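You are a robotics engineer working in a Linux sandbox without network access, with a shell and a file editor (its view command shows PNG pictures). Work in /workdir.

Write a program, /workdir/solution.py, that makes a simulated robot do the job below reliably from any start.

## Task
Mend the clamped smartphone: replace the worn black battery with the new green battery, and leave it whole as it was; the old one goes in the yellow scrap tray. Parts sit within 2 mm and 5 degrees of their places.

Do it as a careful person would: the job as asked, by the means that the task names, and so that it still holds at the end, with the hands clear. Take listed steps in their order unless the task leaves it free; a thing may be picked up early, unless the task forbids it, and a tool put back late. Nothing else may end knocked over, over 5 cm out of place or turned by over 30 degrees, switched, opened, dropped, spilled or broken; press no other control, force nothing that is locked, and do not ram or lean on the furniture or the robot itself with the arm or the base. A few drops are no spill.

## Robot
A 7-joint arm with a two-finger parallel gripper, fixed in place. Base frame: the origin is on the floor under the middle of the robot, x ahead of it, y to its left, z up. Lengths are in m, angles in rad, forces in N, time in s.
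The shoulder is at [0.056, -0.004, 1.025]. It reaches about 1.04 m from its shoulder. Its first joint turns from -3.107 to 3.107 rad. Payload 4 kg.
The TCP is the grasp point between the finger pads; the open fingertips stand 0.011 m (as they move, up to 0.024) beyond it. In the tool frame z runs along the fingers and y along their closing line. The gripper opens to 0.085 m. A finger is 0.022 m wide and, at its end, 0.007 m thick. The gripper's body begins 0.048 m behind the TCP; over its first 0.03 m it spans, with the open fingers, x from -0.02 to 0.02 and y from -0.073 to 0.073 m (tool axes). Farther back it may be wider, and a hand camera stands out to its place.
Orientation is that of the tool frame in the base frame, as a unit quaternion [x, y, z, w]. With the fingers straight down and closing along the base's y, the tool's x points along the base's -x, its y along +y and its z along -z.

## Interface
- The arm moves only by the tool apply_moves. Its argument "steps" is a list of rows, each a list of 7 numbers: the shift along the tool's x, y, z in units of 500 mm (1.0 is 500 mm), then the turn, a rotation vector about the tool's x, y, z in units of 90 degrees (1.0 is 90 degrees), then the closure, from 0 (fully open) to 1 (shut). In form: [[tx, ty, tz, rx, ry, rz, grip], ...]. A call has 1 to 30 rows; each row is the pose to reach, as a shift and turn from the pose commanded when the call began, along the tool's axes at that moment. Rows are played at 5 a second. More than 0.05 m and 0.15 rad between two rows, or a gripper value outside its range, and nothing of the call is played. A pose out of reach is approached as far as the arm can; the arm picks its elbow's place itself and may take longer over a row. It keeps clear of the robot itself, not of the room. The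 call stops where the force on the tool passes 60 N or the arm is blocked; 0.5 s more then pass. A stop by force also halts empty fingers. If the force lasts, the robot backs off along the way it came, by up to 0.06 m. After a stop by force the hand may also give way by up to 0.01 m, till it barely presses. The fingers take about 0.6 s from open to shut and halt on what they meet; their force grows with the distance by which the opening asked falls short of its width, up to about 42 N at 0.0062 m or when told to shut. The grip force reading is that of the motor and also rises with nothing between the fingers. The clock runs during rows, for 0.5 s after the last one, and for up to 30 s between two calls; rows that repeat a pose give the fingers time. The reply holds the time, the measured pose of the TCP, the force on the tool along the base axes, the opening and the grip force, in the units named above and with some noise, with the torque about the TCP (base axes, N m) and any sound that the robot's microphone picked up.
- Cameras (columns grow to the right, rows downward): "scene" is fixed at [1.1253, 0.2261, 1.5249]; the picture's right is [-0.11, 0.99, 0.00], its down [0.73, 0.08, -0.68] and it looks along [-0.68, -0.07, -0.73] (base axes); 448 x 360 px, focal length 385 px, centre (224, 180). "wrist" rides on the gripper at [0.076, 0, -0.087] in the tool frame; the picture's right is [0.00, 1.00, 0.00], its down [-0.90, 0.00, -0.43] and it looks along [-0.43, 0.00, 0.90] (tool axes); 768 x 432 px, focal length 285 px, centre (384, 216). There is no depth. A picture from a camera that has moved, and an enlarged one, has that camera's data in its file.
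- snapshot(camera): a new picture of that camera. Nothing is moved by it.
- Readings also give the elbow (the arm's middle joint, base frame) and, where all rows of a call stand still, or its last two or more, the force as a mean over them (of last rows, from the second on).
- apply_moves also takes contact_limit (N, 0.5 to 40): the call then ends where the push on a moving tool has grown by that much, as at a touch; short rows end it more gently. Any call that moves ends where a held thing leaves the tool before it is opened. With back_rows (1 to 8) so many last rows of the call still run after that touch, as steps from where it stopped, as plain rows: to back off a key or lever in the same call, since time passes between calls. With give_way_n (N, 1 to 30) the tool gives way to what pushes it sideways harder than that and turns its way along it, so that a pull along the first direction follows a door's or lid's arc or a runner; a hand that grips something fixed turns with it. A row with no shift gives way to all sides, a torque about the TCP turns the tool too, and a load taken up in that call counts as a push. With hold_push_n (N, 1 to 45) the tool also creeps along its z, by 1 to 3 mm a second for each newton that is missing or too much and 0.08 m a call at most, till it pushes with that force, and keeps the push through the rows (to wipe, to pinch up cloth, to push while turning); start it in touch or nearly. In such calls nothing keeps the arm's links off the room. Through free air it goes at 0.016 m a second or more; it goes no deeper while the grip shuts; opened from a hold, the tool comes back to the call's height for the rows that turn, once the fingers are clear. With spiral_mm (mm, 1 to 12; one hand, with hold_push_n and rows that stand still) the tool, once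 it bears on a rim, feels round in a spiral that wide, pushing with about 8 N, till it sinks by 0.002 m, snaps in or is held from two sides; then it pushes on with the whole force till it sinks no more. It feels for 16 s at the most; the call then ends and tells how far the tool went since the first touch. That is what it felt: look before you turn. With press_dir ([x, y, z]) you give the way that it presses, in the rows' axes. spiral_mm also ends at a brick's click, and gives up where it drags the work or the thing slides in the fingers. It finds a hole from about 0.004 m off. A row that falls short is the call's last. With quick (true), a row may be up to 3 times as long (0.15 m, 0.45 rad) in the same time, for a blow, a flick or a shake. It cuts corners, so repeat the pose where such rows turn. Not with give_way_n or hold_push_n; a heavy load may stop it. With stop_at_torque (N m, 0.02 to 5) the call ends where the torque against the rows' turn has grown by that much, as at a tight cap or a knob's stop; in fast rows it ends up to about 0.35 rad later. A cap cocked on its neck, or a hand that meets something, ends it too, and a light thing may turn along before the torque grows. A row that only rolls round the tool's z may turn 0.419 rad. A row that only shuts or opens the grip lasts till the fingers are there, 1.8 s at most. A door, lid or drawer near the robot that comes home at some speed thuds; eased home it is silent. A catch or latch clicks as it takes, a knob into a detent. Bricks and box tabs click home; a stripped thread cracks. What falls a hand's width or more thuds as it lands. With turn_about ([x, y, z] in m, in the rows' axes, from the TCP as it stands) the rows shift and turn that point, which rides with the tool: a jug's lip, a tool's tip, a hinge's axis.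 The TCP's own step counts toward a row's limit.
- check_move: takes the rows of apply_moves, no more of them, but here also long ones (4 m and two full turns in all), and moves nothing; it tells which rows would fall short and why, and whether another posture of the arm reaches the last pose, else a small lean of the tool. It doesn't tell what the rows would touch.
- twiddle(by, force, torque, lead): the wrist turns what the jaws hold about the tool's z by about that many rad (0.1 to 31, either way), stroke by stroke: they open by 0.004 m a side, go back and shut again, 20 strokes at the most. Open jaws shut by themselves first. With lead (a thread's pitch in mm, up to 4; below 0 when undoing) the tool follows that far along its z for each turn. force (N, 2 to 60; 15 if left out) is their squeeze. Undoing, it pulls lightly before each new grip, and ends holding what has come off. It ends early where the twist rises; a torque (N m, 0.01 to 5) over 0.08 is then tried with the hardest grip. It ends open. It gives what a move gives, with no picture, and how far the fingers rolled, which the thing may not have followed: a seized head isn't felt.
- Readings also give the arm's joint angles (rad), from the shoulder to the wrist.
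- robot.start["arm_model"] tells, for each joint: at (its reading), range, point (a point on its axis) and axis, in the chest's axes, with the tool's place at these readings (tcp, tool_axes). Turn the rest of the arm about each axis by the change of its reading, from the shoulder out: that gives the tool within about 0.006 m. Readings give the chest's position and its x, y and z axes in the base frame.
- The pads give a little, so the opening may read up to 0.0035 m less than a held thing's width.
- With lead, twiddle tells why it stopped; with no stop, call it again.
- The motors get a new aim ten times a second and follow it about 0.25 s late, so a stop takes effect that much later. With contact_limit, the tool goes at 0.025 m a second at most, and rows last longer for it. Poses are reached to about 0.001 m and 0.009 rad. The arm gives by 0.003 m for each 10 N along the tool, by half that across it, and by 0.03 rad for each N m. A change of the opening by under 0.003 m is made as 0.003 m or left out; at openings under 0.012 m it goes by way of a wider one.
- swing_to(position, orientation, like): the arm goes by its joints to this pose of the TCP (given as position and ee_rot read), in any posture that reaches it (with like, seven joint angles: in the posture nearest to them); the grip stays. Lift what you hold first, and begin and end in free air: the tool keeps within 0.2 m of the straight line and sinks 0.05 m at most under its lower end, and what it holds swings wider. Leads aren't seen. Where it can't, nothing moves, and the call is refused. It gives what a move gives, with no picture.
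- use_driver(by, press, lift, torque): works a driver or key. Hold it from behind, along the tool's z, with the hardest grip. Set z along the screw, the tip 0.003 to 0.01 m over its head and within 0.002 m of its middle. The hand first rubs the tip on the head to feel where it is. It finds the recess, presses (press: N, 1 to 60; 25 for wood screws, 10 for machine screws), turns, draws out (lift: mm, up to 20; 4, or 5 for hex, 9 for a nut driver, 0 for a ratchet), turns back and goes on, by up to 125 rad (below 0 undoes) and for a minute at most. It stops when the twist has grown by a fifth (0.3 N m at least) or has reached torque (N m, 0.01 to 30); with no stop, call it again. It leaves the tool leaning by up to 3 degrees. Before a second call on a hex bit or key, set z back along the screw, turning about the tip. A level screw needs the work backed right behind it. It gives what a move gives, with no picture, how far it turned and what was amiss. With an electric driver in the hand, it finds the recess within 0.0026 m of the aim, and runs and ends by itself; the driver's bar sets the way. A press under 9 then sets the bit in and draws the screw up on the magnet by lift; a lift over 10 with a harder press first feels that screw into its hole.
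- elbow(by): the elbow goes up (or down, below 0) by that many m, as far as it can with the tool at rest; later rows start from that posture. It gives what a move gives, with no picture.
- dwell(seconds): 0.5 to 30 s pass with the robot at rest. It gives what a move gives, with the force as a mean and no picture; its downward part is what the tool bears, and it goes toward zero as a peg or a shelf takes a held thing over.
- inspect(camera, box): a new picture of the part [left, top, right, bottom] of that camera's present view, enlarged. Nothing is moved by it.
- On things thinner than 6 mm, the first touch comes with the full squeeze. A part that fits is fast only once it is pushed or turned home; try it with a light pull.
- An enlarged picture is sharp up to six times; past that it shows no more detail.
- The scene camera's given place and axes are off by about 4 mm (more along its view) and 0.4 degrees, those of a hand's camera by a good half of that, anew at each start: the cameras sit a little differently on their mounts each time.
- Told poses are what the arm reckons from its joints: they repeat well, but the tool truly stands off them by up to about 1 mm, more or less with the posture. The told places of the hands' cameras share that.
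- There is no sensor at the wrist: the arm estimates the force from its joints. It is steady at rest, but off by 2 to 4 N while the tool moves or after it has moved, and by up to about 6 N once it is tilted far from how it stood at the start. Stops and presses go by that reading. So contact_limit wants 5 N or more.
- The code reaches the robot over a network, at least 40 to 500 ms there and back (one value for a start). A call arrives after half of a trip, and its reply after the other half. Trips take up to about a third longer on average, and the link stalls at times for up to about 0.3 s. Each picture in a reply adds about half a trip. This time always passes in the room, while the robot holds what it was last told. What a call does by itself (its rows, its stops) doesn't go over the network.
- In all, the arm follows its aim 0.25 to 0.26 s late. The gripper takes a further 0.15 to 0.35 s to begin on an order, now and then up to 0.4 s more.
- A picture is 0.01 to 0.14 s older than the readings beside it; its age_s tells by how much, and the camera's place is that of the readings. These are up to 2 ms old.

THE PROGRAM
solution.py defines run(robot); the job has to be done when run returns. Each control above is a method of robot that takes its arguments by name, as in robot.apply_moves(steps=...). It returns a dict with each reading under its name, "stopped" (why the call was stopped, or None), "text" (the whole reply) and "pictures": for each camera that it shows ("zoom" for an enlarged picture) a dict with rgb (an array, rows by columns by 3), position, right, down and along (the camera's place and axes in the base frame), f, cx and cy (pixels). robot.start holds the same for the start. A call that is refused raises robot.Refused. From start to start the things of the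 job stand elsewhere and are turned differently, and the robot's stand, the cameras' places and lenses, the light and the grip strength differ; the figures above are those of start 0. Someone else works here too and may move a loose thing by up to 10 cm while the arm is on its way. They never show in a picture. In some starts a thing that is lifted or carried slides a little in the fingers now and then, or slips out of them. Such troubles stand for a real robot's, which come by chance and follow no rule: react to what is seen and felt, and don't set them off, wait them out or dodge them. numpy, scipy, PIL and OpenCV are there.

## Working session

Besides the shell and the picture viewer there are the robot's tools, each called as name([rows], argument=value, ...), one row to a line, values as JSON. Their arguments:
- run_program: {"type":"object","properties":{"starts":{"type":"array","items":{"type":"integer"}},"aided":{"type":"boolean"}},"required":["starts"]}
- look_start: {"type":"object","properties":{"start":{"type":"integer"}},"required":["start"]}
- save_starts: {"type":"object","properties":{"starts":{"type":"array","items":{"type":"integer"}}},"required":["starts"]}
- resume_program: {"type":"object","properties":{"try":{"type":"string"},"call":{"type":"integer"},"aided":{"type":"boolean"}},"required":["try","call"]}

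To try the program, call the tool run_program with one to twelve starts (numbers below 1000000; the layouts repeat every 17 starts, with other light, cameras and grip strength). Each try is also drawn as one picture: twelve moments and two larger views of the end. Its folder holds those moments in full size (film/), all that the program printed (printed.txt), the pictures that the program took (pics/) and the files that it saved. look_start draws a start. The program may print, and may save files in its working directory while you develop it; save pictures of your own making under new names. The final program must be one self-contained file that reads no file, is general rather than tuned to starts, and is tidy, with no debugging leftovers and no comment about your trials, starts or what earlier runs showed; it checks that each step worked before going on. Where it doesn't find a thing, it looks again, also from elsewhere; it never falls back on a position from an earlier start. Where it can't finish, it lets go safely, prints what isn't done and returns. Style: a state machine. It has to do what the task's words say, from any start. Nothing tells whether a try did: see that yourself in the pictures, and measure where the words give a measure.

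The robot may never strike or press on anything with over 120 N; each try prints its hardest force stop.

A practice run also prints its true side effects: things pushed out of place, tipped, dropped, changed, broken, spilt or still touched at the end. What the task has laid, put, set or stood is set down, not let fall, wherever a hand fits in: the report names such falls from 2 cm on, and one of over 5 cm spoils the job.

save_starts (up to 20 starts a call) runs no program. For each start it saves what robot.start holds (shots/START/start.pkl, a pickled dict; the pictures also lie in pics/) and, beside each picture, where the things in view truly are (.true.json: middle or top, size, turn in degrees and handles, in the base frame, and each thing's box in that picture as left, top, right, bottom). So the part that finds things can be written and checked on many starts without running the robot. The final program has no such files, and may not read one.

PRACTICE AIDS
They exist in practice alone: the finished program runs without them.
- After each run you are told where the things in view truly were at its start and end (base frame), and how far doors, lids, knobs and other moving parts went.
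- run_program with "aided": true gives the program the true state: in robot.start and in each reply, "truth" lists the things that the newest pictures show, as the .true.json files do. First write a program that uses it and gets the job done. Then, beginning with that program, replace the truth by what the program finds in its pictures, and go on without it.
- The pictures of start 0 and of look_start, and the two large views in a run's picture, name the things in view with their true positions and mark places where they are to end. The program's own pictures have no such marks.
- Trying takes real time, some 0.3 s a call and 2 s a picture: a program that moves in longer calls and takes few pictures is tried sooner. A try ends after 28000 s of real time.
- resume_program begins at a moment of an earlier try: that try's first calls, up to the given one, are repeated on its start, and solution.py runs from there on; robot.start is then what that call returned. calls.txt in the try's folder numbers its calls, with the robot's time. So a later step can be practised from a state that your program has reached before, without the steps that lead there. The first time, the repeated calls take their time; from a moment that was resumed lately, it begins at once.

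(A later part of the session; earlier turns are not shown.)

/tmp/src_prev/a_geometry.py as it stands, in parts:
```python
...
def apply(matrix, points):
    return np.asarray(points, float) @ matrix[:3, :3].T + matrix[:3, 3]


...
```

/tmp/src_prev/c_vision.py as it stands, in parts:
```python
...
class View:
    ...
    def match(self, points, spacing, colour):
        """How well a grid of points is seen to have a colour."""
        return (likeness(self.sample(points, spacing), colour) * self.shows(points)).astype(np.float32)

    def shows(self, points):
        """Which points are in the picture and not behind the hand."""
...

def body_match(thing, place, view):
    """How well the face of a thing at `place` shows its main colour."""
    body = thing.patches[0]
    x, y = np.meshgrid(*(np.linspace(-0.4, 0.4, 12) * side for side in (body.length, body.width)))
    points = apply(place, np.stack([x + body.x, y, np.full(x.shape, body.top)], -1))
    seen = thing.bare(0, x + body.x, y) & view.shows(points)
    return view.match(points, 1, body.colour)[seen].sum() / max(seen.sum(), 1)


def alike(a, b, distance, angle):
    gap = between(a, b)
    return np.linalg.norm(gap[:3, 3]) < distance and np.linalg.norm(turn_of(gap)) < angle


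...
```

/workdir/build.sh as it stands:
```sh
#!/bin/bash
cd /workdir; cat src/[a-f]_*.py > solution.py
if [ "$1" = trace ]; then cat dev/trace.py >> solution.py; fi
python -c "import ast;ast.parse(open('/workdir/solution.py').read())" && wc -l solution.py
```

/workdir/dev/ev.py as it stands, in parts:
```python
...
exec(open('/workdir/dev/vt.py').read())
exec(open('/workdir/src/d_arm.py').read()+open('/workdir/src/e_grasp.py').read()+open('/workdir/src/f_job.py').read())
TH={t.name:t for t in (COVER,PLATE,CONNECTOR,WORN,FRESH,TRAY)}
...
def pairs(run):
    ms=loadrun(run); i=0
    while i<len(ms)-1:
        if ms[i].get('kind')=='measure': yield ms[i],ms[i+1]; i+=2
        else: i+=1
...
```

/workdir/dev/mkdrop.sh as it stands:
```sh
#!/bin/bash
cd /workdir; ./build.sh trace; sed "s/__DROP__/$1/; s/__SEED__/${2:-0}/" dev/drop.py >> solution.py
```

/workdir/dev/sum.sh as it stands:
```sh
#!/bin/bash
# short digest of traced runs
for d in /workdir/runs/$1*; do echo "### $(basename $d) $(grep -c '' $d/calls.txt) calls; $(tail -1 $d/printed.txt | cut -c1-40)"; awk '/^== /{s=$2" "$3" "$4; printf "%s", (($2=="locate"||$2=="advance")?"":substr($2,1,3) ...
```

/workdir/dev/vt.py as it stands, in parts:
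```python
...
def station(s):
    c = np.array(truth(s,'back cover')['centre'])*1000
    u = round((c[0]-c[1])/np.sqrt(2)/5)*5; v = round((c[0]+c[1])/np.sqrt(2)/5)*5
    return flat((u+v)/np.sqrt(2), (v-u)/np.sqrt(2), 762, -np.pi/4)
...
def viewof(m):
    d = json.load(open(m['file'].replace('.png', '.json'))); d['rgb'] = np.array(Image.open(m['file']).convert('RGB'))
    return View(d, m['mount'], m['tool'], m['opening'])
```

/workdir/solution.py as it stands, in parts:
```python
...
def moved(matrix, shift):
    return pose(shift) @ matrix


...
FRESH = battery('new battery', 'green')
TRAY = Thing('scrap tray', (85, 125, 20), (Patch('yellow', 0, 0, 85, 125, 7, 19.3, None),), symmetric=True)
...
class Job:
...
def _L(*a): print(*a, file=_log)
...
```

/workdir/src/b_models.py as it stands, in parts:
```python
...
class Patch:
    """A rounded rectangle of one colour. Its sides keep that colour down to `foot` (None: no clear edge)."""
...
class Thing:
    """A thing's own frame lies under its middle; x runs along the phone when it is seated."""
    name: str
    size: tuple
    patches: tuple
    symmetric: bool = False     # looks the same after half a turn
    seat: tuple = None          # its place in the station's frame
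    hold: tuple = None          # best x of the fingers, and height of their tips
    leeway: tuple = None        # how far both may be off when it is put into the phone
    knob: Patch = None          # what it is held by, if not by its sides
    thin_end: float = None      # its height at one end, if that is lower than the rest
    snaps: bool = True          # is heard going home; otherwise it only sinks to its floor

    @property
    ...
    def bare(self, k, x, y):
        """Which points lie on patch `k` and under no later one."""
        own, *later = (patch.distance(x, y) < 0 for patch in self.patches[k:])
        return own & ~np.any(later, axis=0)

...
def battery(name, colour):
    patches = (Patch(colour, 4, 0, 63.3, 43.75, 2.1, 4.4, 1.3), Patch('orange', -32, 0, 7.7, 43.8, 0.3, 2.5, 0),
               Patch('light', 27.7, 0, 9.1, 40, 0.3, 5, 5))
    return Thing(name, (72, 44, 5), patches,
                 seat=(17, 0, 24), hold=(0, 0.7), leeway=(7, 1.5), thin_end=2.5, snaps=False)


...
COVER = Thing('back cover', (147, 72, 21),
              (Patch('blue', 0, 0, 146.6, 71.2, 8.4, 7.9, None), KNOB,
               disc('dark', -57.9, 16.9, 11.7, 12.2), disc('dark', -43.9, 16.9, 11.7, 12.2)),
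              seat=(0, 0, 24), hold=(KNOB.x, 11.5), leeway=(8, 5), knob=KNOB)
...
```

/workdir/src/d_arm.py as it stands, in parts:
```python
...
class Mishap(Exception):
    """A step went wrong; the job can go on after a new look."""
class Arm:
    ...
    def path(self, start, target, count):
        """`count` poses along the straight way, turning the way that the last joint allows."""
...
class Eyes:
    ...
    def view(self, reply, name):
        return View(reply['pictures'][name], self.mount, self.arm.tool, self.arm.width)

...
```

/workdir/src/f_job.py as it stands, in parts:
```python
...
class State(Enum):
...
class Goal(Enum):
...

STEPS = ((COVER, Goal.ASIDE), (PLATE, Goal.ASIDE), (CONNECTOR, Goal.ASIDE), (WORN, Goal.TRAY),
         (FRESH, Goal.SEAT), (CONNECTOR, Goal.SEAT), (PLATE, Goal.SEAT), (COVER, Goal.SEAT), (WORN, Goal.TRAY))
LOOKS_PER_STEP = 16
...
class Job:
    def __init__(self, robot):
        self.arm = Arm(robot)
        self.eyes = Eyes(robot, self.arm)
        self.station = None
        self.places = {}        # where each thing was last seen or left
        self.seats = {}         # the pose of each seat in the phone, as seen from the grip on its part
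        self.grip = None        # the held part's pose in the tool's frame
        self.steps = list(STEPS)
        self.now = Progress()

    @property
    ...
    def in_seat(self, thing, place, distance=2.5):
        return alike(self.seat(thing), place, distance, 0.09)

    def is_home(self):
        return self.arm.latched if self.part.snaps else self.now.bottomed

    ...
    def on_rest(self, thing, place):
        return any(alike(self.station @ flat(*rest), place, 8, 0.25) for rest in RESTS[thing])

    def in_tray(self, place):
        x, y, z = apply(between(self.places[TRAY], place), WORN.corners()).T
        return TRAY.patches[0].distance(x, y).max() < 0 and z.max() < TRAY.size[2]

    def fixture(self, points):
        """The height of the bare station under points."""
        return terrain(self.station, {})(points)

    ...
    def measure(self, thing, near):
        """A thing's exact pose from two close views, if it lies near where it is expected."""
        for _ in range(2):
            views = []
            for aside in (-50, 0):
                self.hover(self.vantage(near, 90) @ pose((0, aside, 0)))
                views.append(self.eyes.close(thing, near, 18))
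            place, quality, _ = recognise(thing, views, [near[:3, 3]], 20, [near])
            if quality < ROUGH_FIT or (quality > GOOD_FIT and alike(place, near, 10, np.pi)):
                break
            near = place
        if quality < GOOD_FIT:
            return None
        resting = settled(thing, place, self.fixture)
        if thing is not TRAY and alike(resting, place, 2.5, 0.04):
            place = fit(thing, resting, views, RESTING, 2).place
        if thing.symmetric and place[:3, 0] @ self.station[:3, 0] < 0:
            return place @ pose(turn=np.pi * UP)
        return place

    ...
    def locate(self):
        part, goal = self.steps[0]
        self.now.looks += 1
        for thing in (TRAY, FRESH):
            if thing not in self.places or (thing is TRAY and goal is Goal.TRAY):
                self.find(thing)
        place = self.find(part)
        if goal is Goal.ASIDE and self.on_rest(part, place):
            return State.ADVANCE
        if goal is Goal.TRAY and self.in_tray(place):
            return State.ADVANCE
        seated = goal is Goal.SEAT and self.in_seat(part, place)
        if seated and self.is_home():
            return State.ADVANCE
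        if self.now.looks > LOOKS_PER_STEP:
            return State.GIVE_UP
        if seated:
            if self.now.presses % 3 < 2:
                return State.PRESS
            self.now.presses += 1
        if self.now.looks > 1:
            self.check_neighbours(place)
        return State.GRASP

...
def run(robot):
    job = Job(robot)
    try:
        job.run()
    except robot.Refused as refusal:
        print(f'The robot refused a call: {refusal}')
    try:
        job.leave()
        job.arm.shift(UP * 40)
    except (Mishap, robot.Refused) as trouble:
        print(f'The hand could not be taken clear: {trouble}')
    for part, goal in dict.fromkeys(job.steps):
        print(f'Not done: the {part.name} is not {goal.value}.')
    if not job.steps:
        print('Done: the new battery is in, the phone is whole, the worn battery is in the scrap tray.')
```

```bash
cd /workdir; dev/sum.sh 042_start341; n=$(grep -n "== locate new" runs/042_start341/trace.txt | head -1 | cut -d: -f1); tail -n +$n runs/042_start341/trace.txt | grep -E "^==|held|plan|measured|MISHAP|DROP|lowered" | grep -v "== locate" | cut -c1-140 | head -120
```

```text
### 042_start341 897 calls; Not done: the worn battery is not put in
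surbc grabc lifbc laybc DROP [it slipped out of the fingers] recbc grabc lifbc laybc gracp lifcp laycp DROP [it slipped out of the fingers] reccp gracp lifcp laycp DROP [it slipped out of the fingers] reccp gracp lifcp laycp gract lifct layct grawb lifwb laywb DROP [it slipped out of the fingers] recwb grawb lifwb laywb DROP [it slipped out of the fingers] recwb grawb lifwb laywb granb lifnb laynb granb lifnb insnb DROP [it slipped out of the fingers] recnb granb lifnb laynb granb lifnb insnb DROP [it slipped out of the fingers] recnb {miss new} granb lifnb laynb [it slipped out of the fingers] recnb granb lifnb laynb granb lifnb insnb laynb granb lifnb insnb laynb granb lifnb insnb laynb granb lifnb insnb laynb granb lifnb insnb laynb granb lifnb insnb laynb granb lifnb insnb laynb granb lifnb insnb laynb [it slipped out of the fingers] recnb granb lifnb insnb laynb granb lifnb insnb laynb givnb 
  measured new battery (165.0 -16.5 3.3 | -9.5 1.1 -13.9)
== grasp new battery t=554.6 call=385
  plan ('(187.3 -17.9 26.8 | -9.5 1.2 -13.9)', 44, np.float64(52.0), np.float64(2.99)) 1.0s
  lowered gap 0.24
== lift new battery t=570.0 call=395
  held True part (165.1 -16.2 9.4 | -9.2 1.1 -13.7) offset [22.37 -0.21  1.02] [ 0.3 -0.1  0.3]
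== lay new battery t=572.9 call=398
  held True part (162.0 -59.3 26.8 | -0.1 -0.6 0.1) offset [22.52  0.12  1.22] [0.3 0.4 0.1]
  lowered gap 0.16
  measured new battery (162.5 -58.9 6.9 | -0.2 -0.1 0.0)
== grasp new battery t=594.1 call=414
  plan ('(162.5 -58.9 29.1 | 0.0 -0.0 0.0)', 44, np.float64(52.0), np.float64(4.39)) 0.3s
  lowered gap -0.34
== lift new battery t=607.9 call=423
  held True part (162.5 -58.4 12.6 | -0.0 -0.3 -0.4) offset [ 0.27 -0.16 -0.04] [-0.   0.4 -0.3]
== insert new battery t=611.0 call=426
## DROP new battery (130.7 -47.6 45.3 | 0.1 -6.9 -6.5)
!! MISHAP it slipped out of the fingers
== recover new battery t=619.8 call=432
  measured new battery (129.0 -47.7 9.6 | 0.0 4.3 -5.2)
== grasp new battery t=629.2 call=440
  plan ('(129.1 -47.8 31.8 | -0.0 -0.0 -5.2)', 44, np.float64(52.0), np.float64(4.39)) 0.5s
  lowered gap 0.48
== lift new battery t=642.5 call=448
  held True part (128.7 -47.7 15.6 | -0.3 4.3 -5.1) offset [-0.89 -0.43 -0.64] [-0.5 -4.2 -0. ]
== lay new battery t=645.5 call=451
  held True part (161.9 -59.0 26.9 | 0.3 -0.2 -0.1) offset [-1.04 -0.09 -0.59] [-0.2 -4.1  0.1]
  lowered gap -0.13
  measured new battery (161.5 -59.0 6.9 | -0.2 -0.1 -0.3)
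== grasp new battery t=666.1 call=467
  plan ('(161.5 -59.0 29.1 | -0.0 -0.0 -0.3)', 44, np.float64(52.0), np.float64(4.39)) 0.3s
  lowered gap -0.33
== lift new battery t=679.8 call=476
  held True part (161.7 -59.0 12.8 | -0.2 -0.1 -0.2) offset [-0.08 -0.35  0.04] [-0.2  0.1  0.1]
== insert new battery t=682.8 call=479
## DROP new battery (121.3 -45.9 44.2 | -1.5 4.8 8.6)
!! MISHAP it slipped out of the fingers
== recover new battery t=691.4 call=485
  measured new battery None
  measured new battery (124.3 -80.8 5.1 | 0.2 -8.3 2.0)
== grasp new battery t=728.9 call=507
  plan ('(123.9 -80.8 27.3 | 0.0 -0.0 2.0)', 44, np.float64(52.0), np.float64(4.4)) 0.7s
  lowered gap -0.95
== lift new battery t=751.0 call=520
  held True part (124.1 -80.9 11.7 | 0.4 -7.3 1.9) offset [ 2.94 -0.12 -0.67] [0.2 7.1 0.2]
== lay new battery t=754.0 call=523
    mv (128.7 -77.9 53.4 | -0.2 1.0 1.8) e [0. 0. 0.] F [-2  1  0] w 36.5 gf 0 stopped in row 1: the held thing left the tool; the commanded
!! MISHAP it slipped out of the fingers
== recover new battery t=757.9 call=525
  measured new battery (123.2 -80.3 5.0 | 0.2 -8.2 2.7)
== grasp new battery t=768.0 call=534
  plan ('(122.9 -80.3 27.2 | 0.0 -0.0 2.7)', 44, np.float64(52.0), np.float64(4.4)) 0.6s
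  lowered gap -0.18
== lift new battery t=784.3 call=542
  held True part (123.5 -80.0 11.6 | -0.1 -7.4 2.5) offset [ 2.3  -0.32 -1.3 ] [-0.3  7.4 -0.1]
== lay new battery t=787.4 call=545
  held True part (162.2 -58.8 27.7 | 0.7 0.0 0.1) offset [ 2.36  0.08 -1.58] [ 0.4  7.3 -0. ]
  lowered gap 2.46
  measured new battery (163.1 -58.8 6.6 | -0.1 1.1 0.1)
== grasp new battery t=810.6 call=561
  plan ('(163.1 -58.8 28.9 | 0.0 -0.0 0.1)', 44, np.float64(52.0), np.float64(4.4)) 0.4s
  lowered gap -0.09
== lift new battery t=826.5 call=569
  held True part (163.0 -58.3 13.2 | 0.1 1.8 -0.1) offset [-0.26 -0.23 -0.54] [ 0.1 -2.  -0.2]
== insert new battery t=829.5 call=572
  held True part (16.0 -0.2 46.1 | -0.0 -9.7 0.1) offset [  4.1    0.02 -10.42] [0.2 8.3 0.1]
== lay new battery t=837.4 call=577
  held True part (163.1 -58.9 17.7 | -0.1 10.2 -0.2) offset [-0.07 -0.08 -0.93] [ 0.2 -1.9 -0.3]
  lowered gap 1.21
  measured new battery (162.9 -59.6 7.3 | -0.1 2.3 0.3)
== grasp new battery t=862.1 call=593
  plan ('(163.0 -59.6 29.6 | 0.0 -0.0 0.3)', 44, np.float64(52.0), np.float64(4.4)) 0.5s
  lowered gap 0.13
== lift new battery t=878.0 call=601
  held True part (163.4 -59.6 13.0 | -0.4 1.8 0.1) offset [-1.04 -0.07  0.07] [-0.4 -1.9 -0.2]
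== insert new battery t=881.1 call=604
  held True part (14.8 0.6 47.1 | -0.3 -8.5 -0.2) offset [  3.84  -0.26 -10.52] [-0.5  7.1 -0.1]
== lay new battery t=889.0 call=609
  held True part (163.3 -58.3 17.1 | -0.0 9.4 -0.0) offset [-0.9  -0.33 -0.18] [-0.4 -2.4 -0.2]
  lowered gap 1.56
  measured new battery (161.6 -58.8 7.6 | -0.3 2.5 -0.0)
== grasp new battery t=912.8 call=625
  plan ('(161.7 -58.7 29.8 | -0.0 -0.0 -0.0)', 44, np.float64(52.0), np.float64(4.39)) 0.5s
  lowered gap -0.08
== lift new battery t=928.9 call=633
  held True part (162.3 -58.6 12.6 | -0.4 1.6 -0.1) offset [-1.29 -0.1   0.86] [-0.4 -1.6 -0.2]
== insert new battery t=931.8 call=636
  held True part (15.0 0.6 47.4 | -0.2 -8.2 -0.0) offset [  3.57  -0.22 -10.19] [-0.3  7.  -0.1]
== lay new battery t=939.7 call=641
  held True part (163.1 -59.3 16.9 | 0.2 9.2 -0.3) offset [-0.94 -0.44 -0.03] [-0.3 -2.1 -0.3]
  lowered gap 1.81
  measured new battery (162.0 -59.1 7.5 | -0.1 2.5 0.1)
== grasp new battery t=963.5 call=657
  plan ('(162.1 -59.1 29.8 | 0.0 -0.0 0.1)', 44, np.float64(52.0), np.float64(4.4)) 0.6s
  lowered gap -0.13
== lift new battery t=980.8 call=666
  held True part (162.6 -59.0 13.3 | 0.3 2.0 0.1) offset [-1.18 -0.27  0.26] [ 0.3 -1.8  0.1]
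== insert new battery t=983.8 call=669
  held True part (14.9 -0.0 46.2 | -0.4 -9.1 -0.6) offset [  3.94  -0.2  -10.29] [0.2 7.8 0.1]
== lay new battery t=991.8 call=674
  held True part (162.7 -59.0 17.0 | -0.1 9.8 -0.3) offset [-0.8  -0.26 -0.15] [ 0.  -1.9 -0. ]
  lowered gap 1.83
  measured new battery (161.9 -59.0 7.7 | -0.0 2.4 -0.0)
== grasp new battery t=1015.5 call=690
  plan ('(162.0 -59.0 29.9 | -0.0 -0.0 -0.0)', 44, np.float64(52.0), np.float64(4.4)) 0.5s
  lowered gap -0.19
== lift new battery t=1031.1 call=698
  held True part (161.3 -58.5 12.8 | -0.0 2.0 -0.0) offset [-0.49 -0.43  0.35] [ 0.1 -1.7  0. ]
== insert new battery t=1034.2 call=701
  held True part (14.9 0.4 46.7 | -0.3 -8.9 -0.3) offset [  4.41  -0.14 -10.52] [0.1 7.6 0. ]
== lay new battery t=1042.2 call=706
  held True part (163.7 -59.3 16.7 | -0.4 9.0 -0.5) offset [-0.65 -0.24  0.4 ] [-0.1 -1.6 -0.3]
  lowered gap 1.28
  measured new battery (161.7 -59.0 7.5 | -0.0 2.5 -0.1)
== grasp new battery t=1065.9 call=722
  plan ('(161.8 -59.0 29.8 | -0.0 -0.0 -0.1)', 44, np.float64(52.0), np.float64(4.4)) 0.4s
  lowered gap 0.05
== lift new battery t=1082.2 call=730
  held True part (162.3 -59.2 12.7 | -0.2 1.8 0.0) offset [-1.4  -0.12  0.91] [ 0.1 -1.8 -0. ]
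== insert new battery t=1085.2 call=733
```

```bash
cd /workdir; cat /tmp/show.py; cat dev/vt.py; grep -n "TRUE new" runs/042_start341/trace.txt | cut -c1-120 | tail -42 | head -24; grep -A14 "== insert new battery t=829.5" runs/042_start341/trace.txt | cut -c1-150
```

```text
exec(open('/workdir/dev/ev.py').read().split("if __name__")[0])
run=sys.argv[1]; calls=[int(c) for c in sys.argv[2:]]
ms=loadrun(run); ims=[]
for c in calls:
    m=min((m for m in ms if m['call']>=c),key=lambda m:m['call']); v=viewof(m)
    print(m['call'],m.get('kind'),m.get('thing'),None if m.get('place') is None else rel(m['station'],m['place']).round(1))
    im=draw(v,TH[m['thing']],m['place']) if m.get('place') is not None else v.rgb.astype(np.uint8)
    ims.append(cv2.resize(im,(768,432),interpolation=cv2.INTER_AREA))
sheet(ims,'/tmp/a.png',2)
import json, glob, sys, time
import numpy as np
from PIL import Image
exec(''.join(open(f'/workdir/src/{n}.py').read() for n in ('a_geometry','b_models','c_vision')))
np.set_printoptions(suppress=True, precision=2, linewidth=170)
CAM = np.eye(4); CAM[:3,:3] = np.stack([[0,1,0],[-np.cos(0.4454),0,-np.sin(0.4454)],[-np.sin(0.4454),0,np.cos(0.4454)]],1); CAM[:3,3]=(76,0,-87)
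def loadv(p, mount=None, opening=85):
    d = json.load(open(p.replace('.png', '.json'))); d['rgb'] = np.array(Image.open(p).convert('RGB'))
    v = View(d, mount)
    if 'scene' not in p: v.tool = v.told @ np.linalg.inv(CAM); v.opening = opening
    return v
def truth(s, key):
    for f in ('scene','wrist'):
        for t in json.load(open(f'/workdir/shots/{s}/pics/000_{f}.true.json'))['things']:
            if key in t['name'] and 'centre' in t: return t
def station(s):
    c = np.array(truth(s,'back cover')['centre'])*1000
    u = round((c[0]-c[1])/np.sqrt(2)/5)*5; v = round((c[0]+c[1])/np.sqrt(2)/5)*5
    return flat((u+v)/np.sqrt(2), (v-u)/np.sqrt(2), 762, -np.pi/4)
def rel(S, T):
    g = between(S, T); return np.r_[g[:3,3], np.degrees(turn_of(g))]
def draw(view, thing, place, scope=0.8):
    im = view.rgb.astype(np.uint8).copy()
    im = cv2.resize(im, None, fx=2, fy=2, interpolation=cv2.INTER_CUBIC)
    pts, pl, _, n = find_edges(thing, place, view, scope)
    e = (apply(between(view.camera, place), pts)*pl).sum(1)
    for q, r in zip(view.project(apply(place, pts)), e):
        cv2.circle(im, tuple(np.round((q*2-0.5)*16).astype(int)), 24, (0,255,0) if abs(r)<0.2 else (255,255,0) if abs(r)<0.4 else (255,0,0), -1, cv2.LINE_AA, 4)
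    return im
def crop(im, view, place, thing, size=500):
    c = view.project(apply(place, [[sx*thing.size[0]/2, sy*thing.size[1]/2, z] for sx in (-1,1) for sy in (-1,1) for z in (0,thing.size[2])]))*2
    lo = np.maximum(c.min(0)-25,0).astype(int); hi = (c.max(0)+25).astype(int)
    im = im[lo[1]:hi[1], lo[0]:hi[0]]; k = size/max(im.shape[:2])
    im = cv2.resize(im, None, fx=k, fy=k, interpolation=cv2.INTER_AREA); o = np.zeros((size,size,3),np.uint8); o[:im.shape[0],:im.shape[1]] = im[:size,:size]
    return o
def sheet(ims, out, cols=3):
    while len(ims)%cols: ims.append(ims[0]*0)
    Image.fromarray(np.vstack([np.hstack(ims[i:i+cols]) for i in range(0,len(ims),cols)])).save(out)
import pickle, os
def loadrun(run):
    """meta entries of a traced run, each with its view"""
    meta = pickle.load(open(f'/workdir/runs/{run}/meta.pkl','rb'))
    pics = sorted((p for p in glob.glob(f'/workdir/runs/{run}/pics/*.png') if 'scene' not in p and '/000_' not in p), key=lambda p:int(os.path.basename(p).split('_')[0]))
    for m,p in zip(meta,pics): m['file']=p; m['run']=run
    return [m for m in meta if 'file' in m]
def viewof(m):
    d = json.load(open(m['file'].replace('.png', '.json'))); d['rgb'] = np.array(Image.open(m['file']).convert('RGB'))
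    return View(d, m['mount'], m['tool'], m['opening'])
1011:      TRUE new green battery (122.8 -80.4 4.5 | 0.0 -0.0 3.1) tilt 170
1047:      TRUE new green battery (161.6 -58.4 25.5 | 0.0 -0.0 0.1) tilt 177
1087:      TRUE new green battery (162.3 -59.1 7.5 | 0.0 -0.0 0.1) tilt 180
1127:      TRUE new green battery (161.6 -58.4 13.5 | 0.0 -0.0 0.1) tilt 180
1163:      TRUE new green battery (16.5 0.1 36.5 | 0.0 -0.0 0.1) tilt 179
1183:      TRUE new green battery (162.3 -59.1 12.5 | 0.0 -0.0 0.1) tilt 172
1223:      TRUE new green battery (162.3 -59.1 7.5 | 0.0 -0.0 0.1) tilt 180
1262:      TRUE new green battery (162.3 -59.1 13.5 | 0.0 -0.0 0.1) tilt 180
1298:      TRUE new green battery (16.5 0.1 36.5 | 0.0 -0.0 0.1) tilt 179
1334:      TRUE new green battery (163.0 -58.4 12.5 | 0.0 -0.0 0.1) tilt 173
1374:      TRUE new green battery (161.6 -58.4 7.5 | 0.0 -0.0 0.1) tilt 180
1413:      TRUE new green battery (161.6 -58.4 13.5 | 0.0 -0.0 0.1) tilt 180
1449:      TRUE new green battery (16.5 0.1 36.5 | 0.0 -0.0 0.1) tilt 179
1485:      TRUE new green battery (162.3 -59.1 12.5 | 0.0 -0.0 0.1) tilt 173
1525:      TRUE new green battery (160.9 -59.1 7.5 | 0.0 -0.0 0.1) tilt 180
1565:      TRUE new green battery (160.9 -59.1 13.5 | 0.0 -0.0 0.1) tilt 180
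1601:      TRUE new green battery (16.5 0.1 35.5 | 0.0 -0.0 -0.9) tilt 178
1637:      TRUE new green battery (162.3 -59.1 11.5 | 0.0 -0.0 0.1) tilt 172
1677:      TRUE new green battery (160.9 -59.1 7.5 | 0.0 -0.0 0.1) tilt 180
1716:      TRUE new green battery (160.2 -58.4 12.5 | 0.0 -0.0 0.1) tilt 180
1752:      TRUE new green battery (16.5 0.1 35.5 | 0.0 -0.0 0.1) tilt 178
1788:      TRUE new green battery (163.0 -59.8 12.5 | 0.0 -0.0 0.1) tilt 173
1828:      TRUE new green battery (160.9 -59.1 7.5 | 0.0 -0.0 0.1) tilt 180
1867:      TRUE new green battery (160.9 -59.1 13.5 | 0.0 -0.0 0.1) tilt 180
== insert new battery t=829.5 call=572
    mv (163.3 -58.9 63.1 | -0.1 -0.1 0.1) e [ 0.2 -0.2  0. ] F [ 1  1 -1] w 44.1 gf 43
    mv (17.2 0.3 63.2 | -0.3 -1.6 -0.1) e [-0.3  0.3  0.1] F [-1 -2  2] w 44.1 gf 43
    mv (18.0 -0.2 58.7 | -0.4 -1.5 -0.1) e [ 0.4 -0.1  0.3] F [2 0 3] w 44.1 gf 43
      TRUE new green battery (16.5 0.1 36.5 | 0.0 -0.0 0.1) tilt 179
     fit new battery 1 (18.1 0.0 36.7 | -0.1 0.5 -0.2) -> (17.7 -0.0 37.6 | -0.2 0.8 -0.0) q 0.49
     fit new battery 1 (17.7 -0.0 37.6 | -0.2 0.8 -0.0) -> (17.6 -0.0 37.7 | -0.2 0.8 0.0) q 0.49
     fit new battery 1 (24.1 0.0 36.9 | -0.1 0.5 -0.2) -> (18.2 0.1 36.9 | -0.3 0.3 -0.1) q 0.48
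     fit new battery 1 (18.2 0.1 36.9 | -0.3 0.3 -0.1) -> (18.0 0.1 37.2 | -0.4 0.5 -0.1) q 0.49
     fit new battery 1 (12.1 0.0 36.6 | -0.1 0.5 -0.2) -> (17.6 -0.0 37.7 | -0.2 0.9 -0.0) q 0.46
     fit new battery 1 (17.6 -0.0 37.7 | -0.2 0.9 -0.0) -> (17.6 -0.0 37.7 | -0.2 0.8 0.0) q 0.48
     fit new battery 1 (30.1 0.0 37.0 | -0.1 0.5 -0.2) -> (29.0 -0.0 37.2 | -0.2 -0.7 -0.2) q 0.30
     fit new battery 1 (29.0 -0.0 37.2 | -0.2 -0.7 -0.2) -> (28.9 -0.0 37.2 | -0.2 -1.0 -0.1) q 0.31
     fit new battery 1 (6.1 0.0 36.4 | -0.1 0.5 -0.2) -> (7.7 -0.0 36.4 | -0.1 -2.2 -0.1) q 0.09
     fit new battery 1 (7.7 -0.0 36.4 | -0.1 -2.2 -0.1) -> (9.7 -0.0 36.4 | -0.2 -2.5 -0.0) q 0.10
```

```bash
cd /workdir; python /tmp/show.py 042_start341 465 559 570 575
```

```text
466 measure new battery [161.5 -59.    6.9  -0.2  -0.1  -0.3]
560 measure new battery [163.1 -58.8   6.6  -0.1   1.1   0.1]
571 held new battery [163.  -58.3  13.2   0.1   1.8  -0.1]
576 held new battery [16.  -0.2 46.1 -0.  -9.7  0.1]
```

View /tmp/a.png

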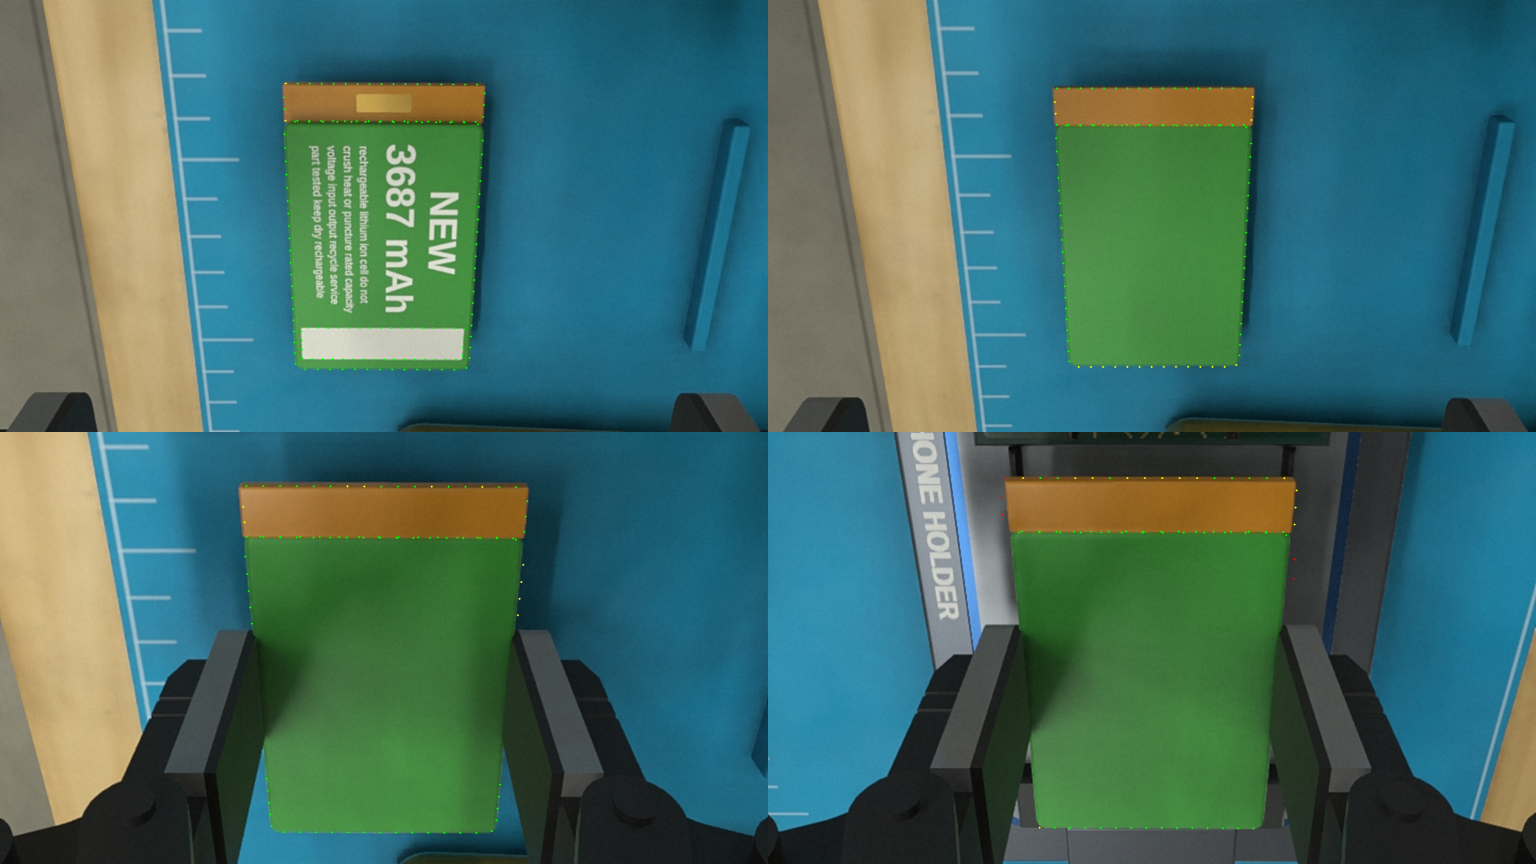

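```bash
cd /workdir; for d in runs/*; do [ -f $d/trace.txt ] && awk -v d=$(basename $d) '/TRUE/{t=$NF+0; k=$2" "$3" "$4; if(t>60 && !(k in s)){s[k]=1; print d, $0}}' $d/trace.txt; done | cut -c1-140; echo drops; cat runs/*/trace.txt | grep "## DROP" | awk '{print $3,$4}' | sed 's/(.*//' | sort | uniq -c; echo real slips; for d in runs/*; do [ -f $d/trace.txt ] && awk '/^== /{p=$3" "$4; st=$2} /## DROP/{dr=1} /MISHAP it slipped/{if(!dr) print p, st; dr=0}' $d/trace.txt; done | sed 's/t=[0-9.]*//' | sort | uniq -c; ls runs/*/trace.txt | wc -l; grep -c "TRUE.*coil" runs/042_start341/trace.txt; grep -h "TRUE" runs/042_start341/trace.txt | awk '{print $2,$3}' | sort | uniq -c
```

```text
024_start14       TRUE battery connector (-59.5 83.4 0.4 | 0.0 0.0 63.0) tilt 90
024_start16       TRUE battery connector (-103.1 -65.5 -0.4 | -0.0 -0.0 -179.9) tilt 180
028_start11       TRUE battery connector (-106.7 -18.8 -0.1 | 0.0 -0.0 82.0) tilt 143
028_start4       TRUE battery connector (-42.3 67.5 -0.1 | 0.0 -0.0 -29.0) tilt 180
042_start341       TRUE new green battery (123.5 -81.1 -0.5 | 0.0 -0.0 2.1) tilt 170
drops
     46 back cover
     51 coil plate
     18 connector 
     45 new battery
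     43 worn battery
real slips
      1 back cover lay
      6 coil plate insert
      9 coil plate lay
      1 connector  lay
      1 connector  lift
      6 new battery insert
      5 new battery lay
      1 new battery lift
     16 worn battery lay
111
8
      5 battery connector
      8 charging coil
     55 new green
      6 phone back
      1 scrap tray
     10 worn black
```

```bash
cd /workdir; python - <<'E'
p='src/c_vision.py'; s=open(p).read()
old=s[s.index("def body_match"):s.index("def alike")]
new='''def body_match(thing, place, view, k=0):
    """How well patch `k` of a thing at `place` shows the thing's main colour."""
    patch = thing.patches[k]
    x, y = np.meshgrid(*(np.linspace(-0.4, 0.4, 12) * side for side in (patch.length, patch.width)))
    x, y = x + patch.x, y + patch.y
    points = apply(place, np.stack([x, y, np.full(x.shape, patch.top)], -1))
    seen = thing.bare(k, x, y) & view.shows(points)
    return view.match(points, 1, thing.patches[0].colour)[seen].sum() / max(seen.sum(), 1)


def face_down(thing, place, view):
    """Whether a part shows its main colour where the marking of its top should be."""
    return body_match(thing, place, view, 1) > 0.8 * body_match(thing, place, view)


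'''
s=s.replace(old,new); open(p,'w').write(s)
p='src/b_models.py'; s=open(p).read()
s=s.replace("""    patches = (Patch(colour, 4, 0, 63.3, 43.75, 2.1, 4.4, 1.3), Patch('orange', -32, 0, 7.7, 43.8, 0.3, 2.5, 0),
               Patch('light', 27.7, 0, 9.1, 40, 0.3, 5, 5))
""","""    patches = (Patch(colour, 4, 0, 63.3, 43.75, 2.1, 4.4, 1.3), Patch('light', 27.7, 0, 9.1, 40, 0.3, 5, 5),
               Patch('orange', -32, 0, 7.7, 43.8, 0.3, 2.5, 0))
""")
s=s.replace("""    patches: tuple
""","""    patches: tuple              # its body, the main marking of its top, then others
""")
open(p,'w').write(s)
p='src/f_job.py'; s=open(p).read()
s=s.replace("""            return None
        resting = settled""","""            return None
        if (thing, Goal.SEAT) == self.steps[0] and face_down(thing, place, views[-1]):
            raise Mishap('it lies face down')
        resting = settled""")
open(p,'w').write(s)
E
cat > /tmp/fd.py <<'E'
exec(open('/workdir/dev/ev.py').read().split("if __name__")[0])
res={}
for run in sorted(os.path.basename(p) for pat in ('030','035','038','039','04') for p in glob.glob(f'/workdir/runs/{pat}*')):
    try: ps=list(pairs(run))
    except Exception as e: continue
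    for a,b in ps:
        if b.get('place') is None or b['thing'] in('scrap tray','worn battery'): continue
        th=TH[b['thing']]; v=viewof(b)
        m0,m1=body_match(th,b['place'],v),body_match(th,b['place'],v,1)
        res.setdefault(th.name,[]).append((round(m1/max(m0,1e-6),2),round(m0,2),run,b['call']))
for k,l in res.items():
    l.sort(reverse=True); print(k,len(l),'min body',min(x[1] for x in l)); print('  ',[(float(a),float(b),c[4:],d) for a,b,c,d in l[:(18 if 'new' in k else 5)]])
E
python /tmp/fd.py
```

```text
new battery 287 min body 0.28
   [(1.0, 1.0, 'start341', 895), (1.0, 1.0, 'start341', 862), (1.0, 1.0, 'start341', 824), (1.0, 1.0, 'start341', 789), (1.0, 1.0, 'start341', 753), (1.0, 1.0, 'start341', 721), (1.0, 1.0, 'start341', 689), (1.0, 1.0, 'start341', 656), (1.0, 1.0, 'start341', 624), (1.0, 1.0, 'start341', 592), (1.0, 1.0, 'start341', 560), (1.0, 1.0, 'start341', 533), (1.0, 1.0, 'start341', 506), (0.0, 0.78, 'start117', 531), (0.0, 0.77, 'start128', 426), (0.0, 0.76, 'start102', 38), (0.0, 0.75, 'start111', 425), (0.0, 0.75, 'start102', 208)]
back cover 311 min body 0.47
   [(0.0, 0.97, 'start334', 755), (0.0, 0.97, 'start332', 76), (0.0, 0.97, 'start330', 595), (0.0, 0.97, 'start125', 77), (0.0, 0.96, 'start332', 751)]
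coil plate 276 min body 0.41
   [(0.0, 0.83, 'start110', 79), (0.0, 0.81, 'start110', 339), (0.0, 0.79, 'start110', 376), (0.0, 0.76, 'start238', 394), (0.0, 0.74, 'start121', 698)]
connector 229 min body 0.92
   [(0.0, 0.99, 'start109', 270), (0.0, 0.99, 'start107', 360), (0.0, 0.99, 'start107', 151), (0.0, 0.98, 'start343', 217), (0.0, 0.98, 'start313', 278)]
```

```bash
cd /workdir; python - <<'E'
p='src/f_job.py'; s=open(p).read()
s=s.replace("""        if goal is Goal.ASIDE and self.on_rest(part, place):
            return State.ADVANCE
        if goal is Goal.TRAY and self.in_tray(place):
            return State.ADVANCE
        seated = goal is Goal.SEAT and self.in_seat(part, place)
        if seated and self.is_home():
            return State.ADVANCE
        if self.now.looks > LOOKS_PER_STEP:
            return State.GIVE_UP
        if seated:
""","""        self.confirmed[part, goal] = self.at_goal(place)
        if self.confirmed[part, goal]:
            return State.ADVANCE
        if self.now.looks > LOOKS_PER_STEP:
            return State.GIVE_UP
        if goal is Goal.SEAT and self.in_seat(part, place):
""")
s=s.replace("""    def fixture(self, points):
""","""    def at_goal(self, place):
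        if self.goal is Goal.SEAT:
            return self.in_seat(self.part, place) and self.is_home()
        return self.in_tray(place) if self.goal is Goal.TRAY else self.on_rest(self.part, place)

    def fixture(self, points):
""")
s=s.replace("""        self.steps = list(STEPS)
""","""        self.steps = list(STEPS)
        self.confirmed = {}     # whether each step's part was at its goal at the last look
""")
s=s.replace("""    for part, goal in dict.fromkeys(job.steps):
        print(f'Not done: the {part.name} is not {goal.value}.')
    if not job.steps:
""","""    undone = [step for step in dict.fromkeys(job.steps) if not job.confirmed.get(step)]
    for part, goal in undone:
        print(f'Not done: the {part.name} is not {goal.value}.')
    if not undone:
""")
s=s.replace("""STEPS = ((COVER""","""# The last step looks at the tray once more, and takes the worn battery there if it had to wait.
STEPS = ((COVER""")
open(p,'w').write(s)
E
dev/mkdrop.sh "('battery','plate','cover','connector')" 77; awk 'length>120{print FILENAME": "FNR": "length}' src/*.py
```

```text
1406 solution.py
```

resume_program(try="042_start341", call=0, aided=true)

```text
refused: call: 1 to 897 in that try
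```

run_program(starts=[341,345,346,349], aided=true)

```text
start 341: the program ran to its end; ended at 1240 s after 889 calls; force stops 0; side effects: none; picture: runs/043_start341/film.png
truly, at the start (base frame, m): new green battery middle [0.596, 0.279, 0.768], turned -59.0 degrees; phone back cover middle [0.491, 0.407, 0.797], turned -45.0 degrees; yellow scrap tray top [0.682, 0.221, 0.766], turned -48.0 degrees; scrap tray middle [0.682, 0.221, 0.772], turned -48.0 degrees
truly, at the end (base frame, m): phone back cover middle [0.491, 0.407, 0.797], turned -45.0 degrees; worn black battery middle [0.681, 0.222, 0.768], turned -48.0 degrees; yellow scrap tray top [0.682, 0.221, 0.766], turned -48.0 degrees; scrap tray middle [0.682, 0.221, 0.772], turned -48.0 degrees; phone leaflet middle [0.833, 0.063, 0.829], turned -46.0 degrees; screen cloth middle [0.955, 0.245, 0.761], its own corners [[0.847, 0.243, 0.761], [0.954, 0.141, 0.761], [1.058, 0.246, 0.761], [0.952, 0.347, 0.761]], 100% lying open; water bottle middle [1.043, 0.131, 0.846], turned -45.0 degrees; UV lamp drawer middle [0.944, 0.499, 0.78], slid to 0.0 (shut 0.0, open 0.165); UV curing lamp middle [0.969, 0.524, 0.812], turned -45.0 degrees
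truly, parts that move: tester charge key slides from 0 (shut) to 1 (open) mm: -0 at the start, -0 to -0 on the way, -0 at the end; warming plate switch turns from -14 (shut) to 14 (open) degrees: -14 at the start, -14 to -14 on the way, -14 at the end; warming plate dial turns from 0 (shut) to 180 (open) degrees: 0 at the start, 0 to 0 on the way, 0 at the end; battery tester switch turns from -14 (shut) to 14 (open) degrees: -14 at the start, -14 to -14 on the way, -14 at the end; tester contact lid turns from 0 (shut) to 105 (open) degrees: -0 at the start, -0 to -0 on the way, -0 at the end; UV lamp drawer slides from 0 (shut) to 165 (open) mm: 0 at the start, 0 to 0 on the way, 0 at the end; UV lamp start key slides from 0 (shut) to 1 (open) mm: -0 at the start, -0 to -0 on the way, -0 at the end; bit case lid turns from 0 (shut) to 120 (open) degrees: -0 at the start, -0 to -0 on the way, -0 at the end
back cover: it slipped out of the fingers
back cover: it slipped out of the fingers
coil plate: it slipped out of the fingers
coil plate: it slipped out of the fingers
worn battery: it slipped out of the fingers
worn battery: it slipped out of the fingers
new battery: it slipped out of the fingers
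new battery: it slipped out of the fingers
new battery: it slipped out of the fingers
coil plate: it slipped out of the fingers
coil plate: it slipped out of the fingers
back cover: it slipped out of the fingers
back cover: it slipped out of the fingers
Done: the new battery is in, the phone is whole, the worn battery is in the scrap tray.

start 345: the program ran to its end; ended at 866 s after 752 calls; force stops 0; side effects: none; picture: runs/043_start345/film.png
truly, at the start (base frame, m): new green battery middle [0.563, 0.28, 0.77], turned -46.0 degrees; phone back cover middle [0.491, 0.407, 0.797], turned -45.0 degrees; yellow scrap tray top [0.667, 0.201, 0.766], turned -46.0 degrees
truly, at the end (base frame, m): phone back cover middle [0.491, 0.407, 0.797], turned -45.0 degrees; worn black battery middle [0.667, 0.201, 0.768], turned -46.0 degrees; yellow scrap tray top [0.667, 0.201, 0.766], turned -46.0 degrees; scrap tray middle [0.667, 0.201, 0.772], turned -46.0 degrees; phone leaflet middle [0.838, 0.063, 0.829], turned -45.0 degrees; screen cloth middle [0.955, 0.245, 0.761], its own corners [[0.847, 0.243, 0.761], [0.954, 0.141, 0.761], [1.058, 0.246, 0.761], [0.952, 0.347, 0.761]], 100% lying open; water bottle cap middle [1.043, 0.131, 0.927], turned -45.0 degrees; water bottle middle [1.043, 0.131, 0.846], turned -45.0 degrees; UV lamp drawer middle [0.944, 0.499, 0.78], slid to 0.0 (shut 0.0, open 0.165)
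truly, parts that move: warming plate switch turns from -14 (shut) to 14 (open) degrees: -14 at the start, -14 to -14 on the way, -14 at the end; warming plate dial turns from 0 (shut) to 180 (open) degrees: 0 at the start, 0 to 0 on the way, 0 at the end; tester charge key slides from 0 (shut) to 1 (open) mm: -0 at the start, -0 to -0 on the way, -0 at the end; battery tester switch turns from -14 (shut) to 14 (open) degrees: -14 at the start, -14 to -14 on the way, -14 at the end; tester contact lid turns from 0 (shut) to 105 (open) degrees: -0 at the start, -0 to -0 on the way, -0 at the end; UV lamp drawer slides from 0 (shut) to 165 (open) mm: 0 at the start, 0 to 0 on the way, 0 at the end; UV lamp start key slides from 0 (shut) to 1 (open) mm: -0 at the start, -0 to -0 on the way, -0 at the end
back cover: it slipped out of the fingers
coil plate: it slipped out of the fingers
worn battery: it slipped out of the fingers
worn battery: it slipped out of the fingers
worn battery: it slipped out of the fingers
new battery: it no longer seems to lie where it was seen
new battery: it slipped out of the fingers
new battery: it slipped out of the fingers
coil plate: it slipped out of the fingers
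coil plate: it slipped out of the fingers
back cover: it slipped out of the fingers
Done: the new battery is in, the phone is whole, the worn battery is in the scrap tray.

start 346: the program ran to its end; ended at 975 s after 850 calls; force stops 0; side effects: none; picture: runs/043_start346/film.png
truly, at the start (base frame, m): new green battery middle [0.654, 0.299, 0.764], turned -58.0 degrees; phone back cover middle [0.562, 0.407, 0.797], turned -45.0 degrees; yellow scrap tray top [0.738, 0.2, 0.766], turned -46.0 degrees; scrap tray middle [0.738, 0.2, 0.772], turned -46.0 degrees; phone leaflet middle [0.909, 0.063, 0.829], turned -45.0 degrees
truly, at the end (base frame, m): phone back cover middle [0.562, 0.407, 0.797], turned -45.0 degrees; worn black battery middle [0.737, 0.2, 0.768], turned -46.0 degrees; yellow scrap tray top [0.738, 0.2, 0.766], turned -46.0 degrees; scrap tray middle [0.738, 0.2, 0.772], turned -46.0 degrees; phone leaflet middle [0.909, 0.063, 0.829], turned -45.0 degrees; screen cloth middle [1.026, 0.245, 0.761], its own corners [[0.918, 0.243, 0.761], [1.025, 0.141, 0.761], [1.129, 0.246, 0.761], [1.022, 0.347, 0.761]], 100% lying open; battery tester switch middle [0.825, 0.543, 0.786], turned to -14.0 degrees (shut -14.0, open 14.0); water bottle middle [1.114, 0.131, 0.846], turned -45.0 degrees; UV lamp drawer middle [1.015, 0.499, 0.78], slid to 0.0 (shut 0.0, open 0.165)
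truly, parts that move: battery tester switch turns from -14 (shut) to 14 (open) degrees: -14 at the start, -14 to -14 on the way, -14 at the end; tester charge key slides from 0 (shut) to 1 (open) mm: -0 at the start, -0 to -0 on the way, -0 at the end; UV lamp drawer slides from 0 (shut) to 165 (open) mm: 0 at the start, 0 to 0 on the way, 0 at the end; UV lamp start key slides from 0 (shut) to 1 (open) mm: -0 at the start, -0 to -0 on the way, -0 at the end
back cover: it slipped out of the fingers
back cover: it slipped out of the fingers
coil plate: it slipped out of the fingers
coil plate: it slipped out of the fingers
worn battery: it slipped out of the fingers
worn battery: it slipped out of the fingers
new battery: it slipped out of the fingers
new battery: it slipped out of the fingers
coil plate: it slipped out of the fingers
coil plate: it slipped out of the fingers
back cover: it slipped out of the fingers
back cover: it slipped out of the fingers
Done: the new battery is in, the phone is whole, the worn battery is in the scrap tray.

start 349: the program ran to its end; ended at 1054 s after 853 calls; force stops 0; side effects: none; picture: runs/043_start349/film.png
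truly, at the start (base frame, m): new green battery middle [0.55, 0.254, 0.764], turned -31.0 degrees; phone back cover middle [0.456, 0.371, 0.797], turned -45.0 degrees; yellow scrap tray top [0.632, 0.178, 0.766], turned -48.0 degrees; scrap tray middle [0.632, 0.178, 0.772], turned -48.0 degrees; phone leaflet middle [0.798, 0.018, 0.829], turned -46.0 degrees
truly, at the end (base frame, m): phone back cover middle [0.456, 0.371, 0.797], turned -45.0 degrees; worn black battery middle [0.632, 0.178, 0.768], turned -48.0 degrees; yellow scrap tray top [0.632, 0.178, 0.766], turned -48.0 degrees; scrap tray middle [0.632, 0.178, 0.772], turned -48.0 degrees; phone leaflet middle [0.798, 0.018, 0.829], turned -46.0 degrees; screen cloth middle [0.92, 0.21, 0.761], its own corners [[0.812, 0.208, 0.761], [0.919, 0.106, 0.761], [1.023, 0.21, 0.761], [0.916, 0.312, 0.761]], 100% lying open; UV lamp start key middle [0.908, 0.362, 0.842], slid to -0.0 (shut 0.0, open 0.001); battery tester switch middle [0.719, 0.507, 0.786], turned to -14.0 degrees (shut -14.0, open 14.0); water bottle cap middle [1.008, 0.096, 0.927], turned -45.0 degrees; water bottle middle [1.008, 0.096, 0.846], turned -45.0 degrees; UV lamp drawer middle [0.909, 0.464, 0.78], slid to 0.0 (shut 0.0, open 0.165); UV curing lamp middle [0.933, 0.488, 0.812], turned -45.0 degrees
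truly, parts that move: tester charge key slides from 0 (shut) to 1 (open) mm: -0 at the start, -0 to -0 on the way, -0 at the end; battery tester switch turns from -14 (shut) to 14 (open) degrees: -14 at the start, -14 to -14 on the way, -14 at the end; warming plate dial turns from 0 (shut) to 180 (open) degrees: 0 at the start, 0 to 0 on the way, 0 at the end; tester contact lid turns from 0 (shut) to 105 (open) degrees: -0 at the start, -0 to -0 on the way, -0 at the end; warming plate switch turns from -14 (shut) to 14 (open) degrees: -14 at the start, -14 to -14 on the way, -14 at the end; UV lamp start key slides from 0 (shut) to 1 (open) mm: -0 at the start, -0 to -0 on the way, -0 at the end; UV lamp drawer slides from 0 (shut) to 165 (open) mm: 0 at the start, 0 to 0 on the way, 0 at the end; bit case lid turns from 0 (shut) to 120 (open) degrees: -0 at the start, -0 to -0 on the way, -0 at the end
back cover: it slipped out of the fingers
back cover: it slipped out of the fingers
coil plate: it slipped out of the fingers
coil plate: it slipped out of the fingers
worn battery: it slipped out of the fingers
worn battery: it slipped out of the fingers
new battery: it slipped out of the fingers
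new battery: it slipped out of the fingers
new battery: it slipped out of the fingers
new battery: it slipped out of the fingers
coil plate: it slipped out of the fingers
back cover: it slipped out of the fingers
back cover: it slipped out of the fingers
Done: the new battery is in, the phone is whole, the worn battery is in the scrap tray.
```

```bash
cd /workdir; ./build.sh trace; cat >> solution.py <<'E'

_n = [0]; _lay = Job.lay; _fd = face_down
def _l(self):
    if self.goal is Goal.TRAY and _n[0] < 3:
        k = int(self.arm.robot.start['pictures']['scene']['rgb'].sum()) % 2
        off = [[(-45, 0), (0, 62), (-95, 20)], [(-22, 10), (-70, -30), (10, -45)]][k][_n[0]]; _n[0] += 1
        self.places[TRAY] = moved(self.places[TRAY], self.station[:3, :3] @ (*off, 0)); _L('## TRAY OFF', off)
    return _lay(self)
Job.lay = _l
def face_down(thing, *a): return thing is FRESH or _fd(thing, *a)
E
```

```text
1406 solution.py
```

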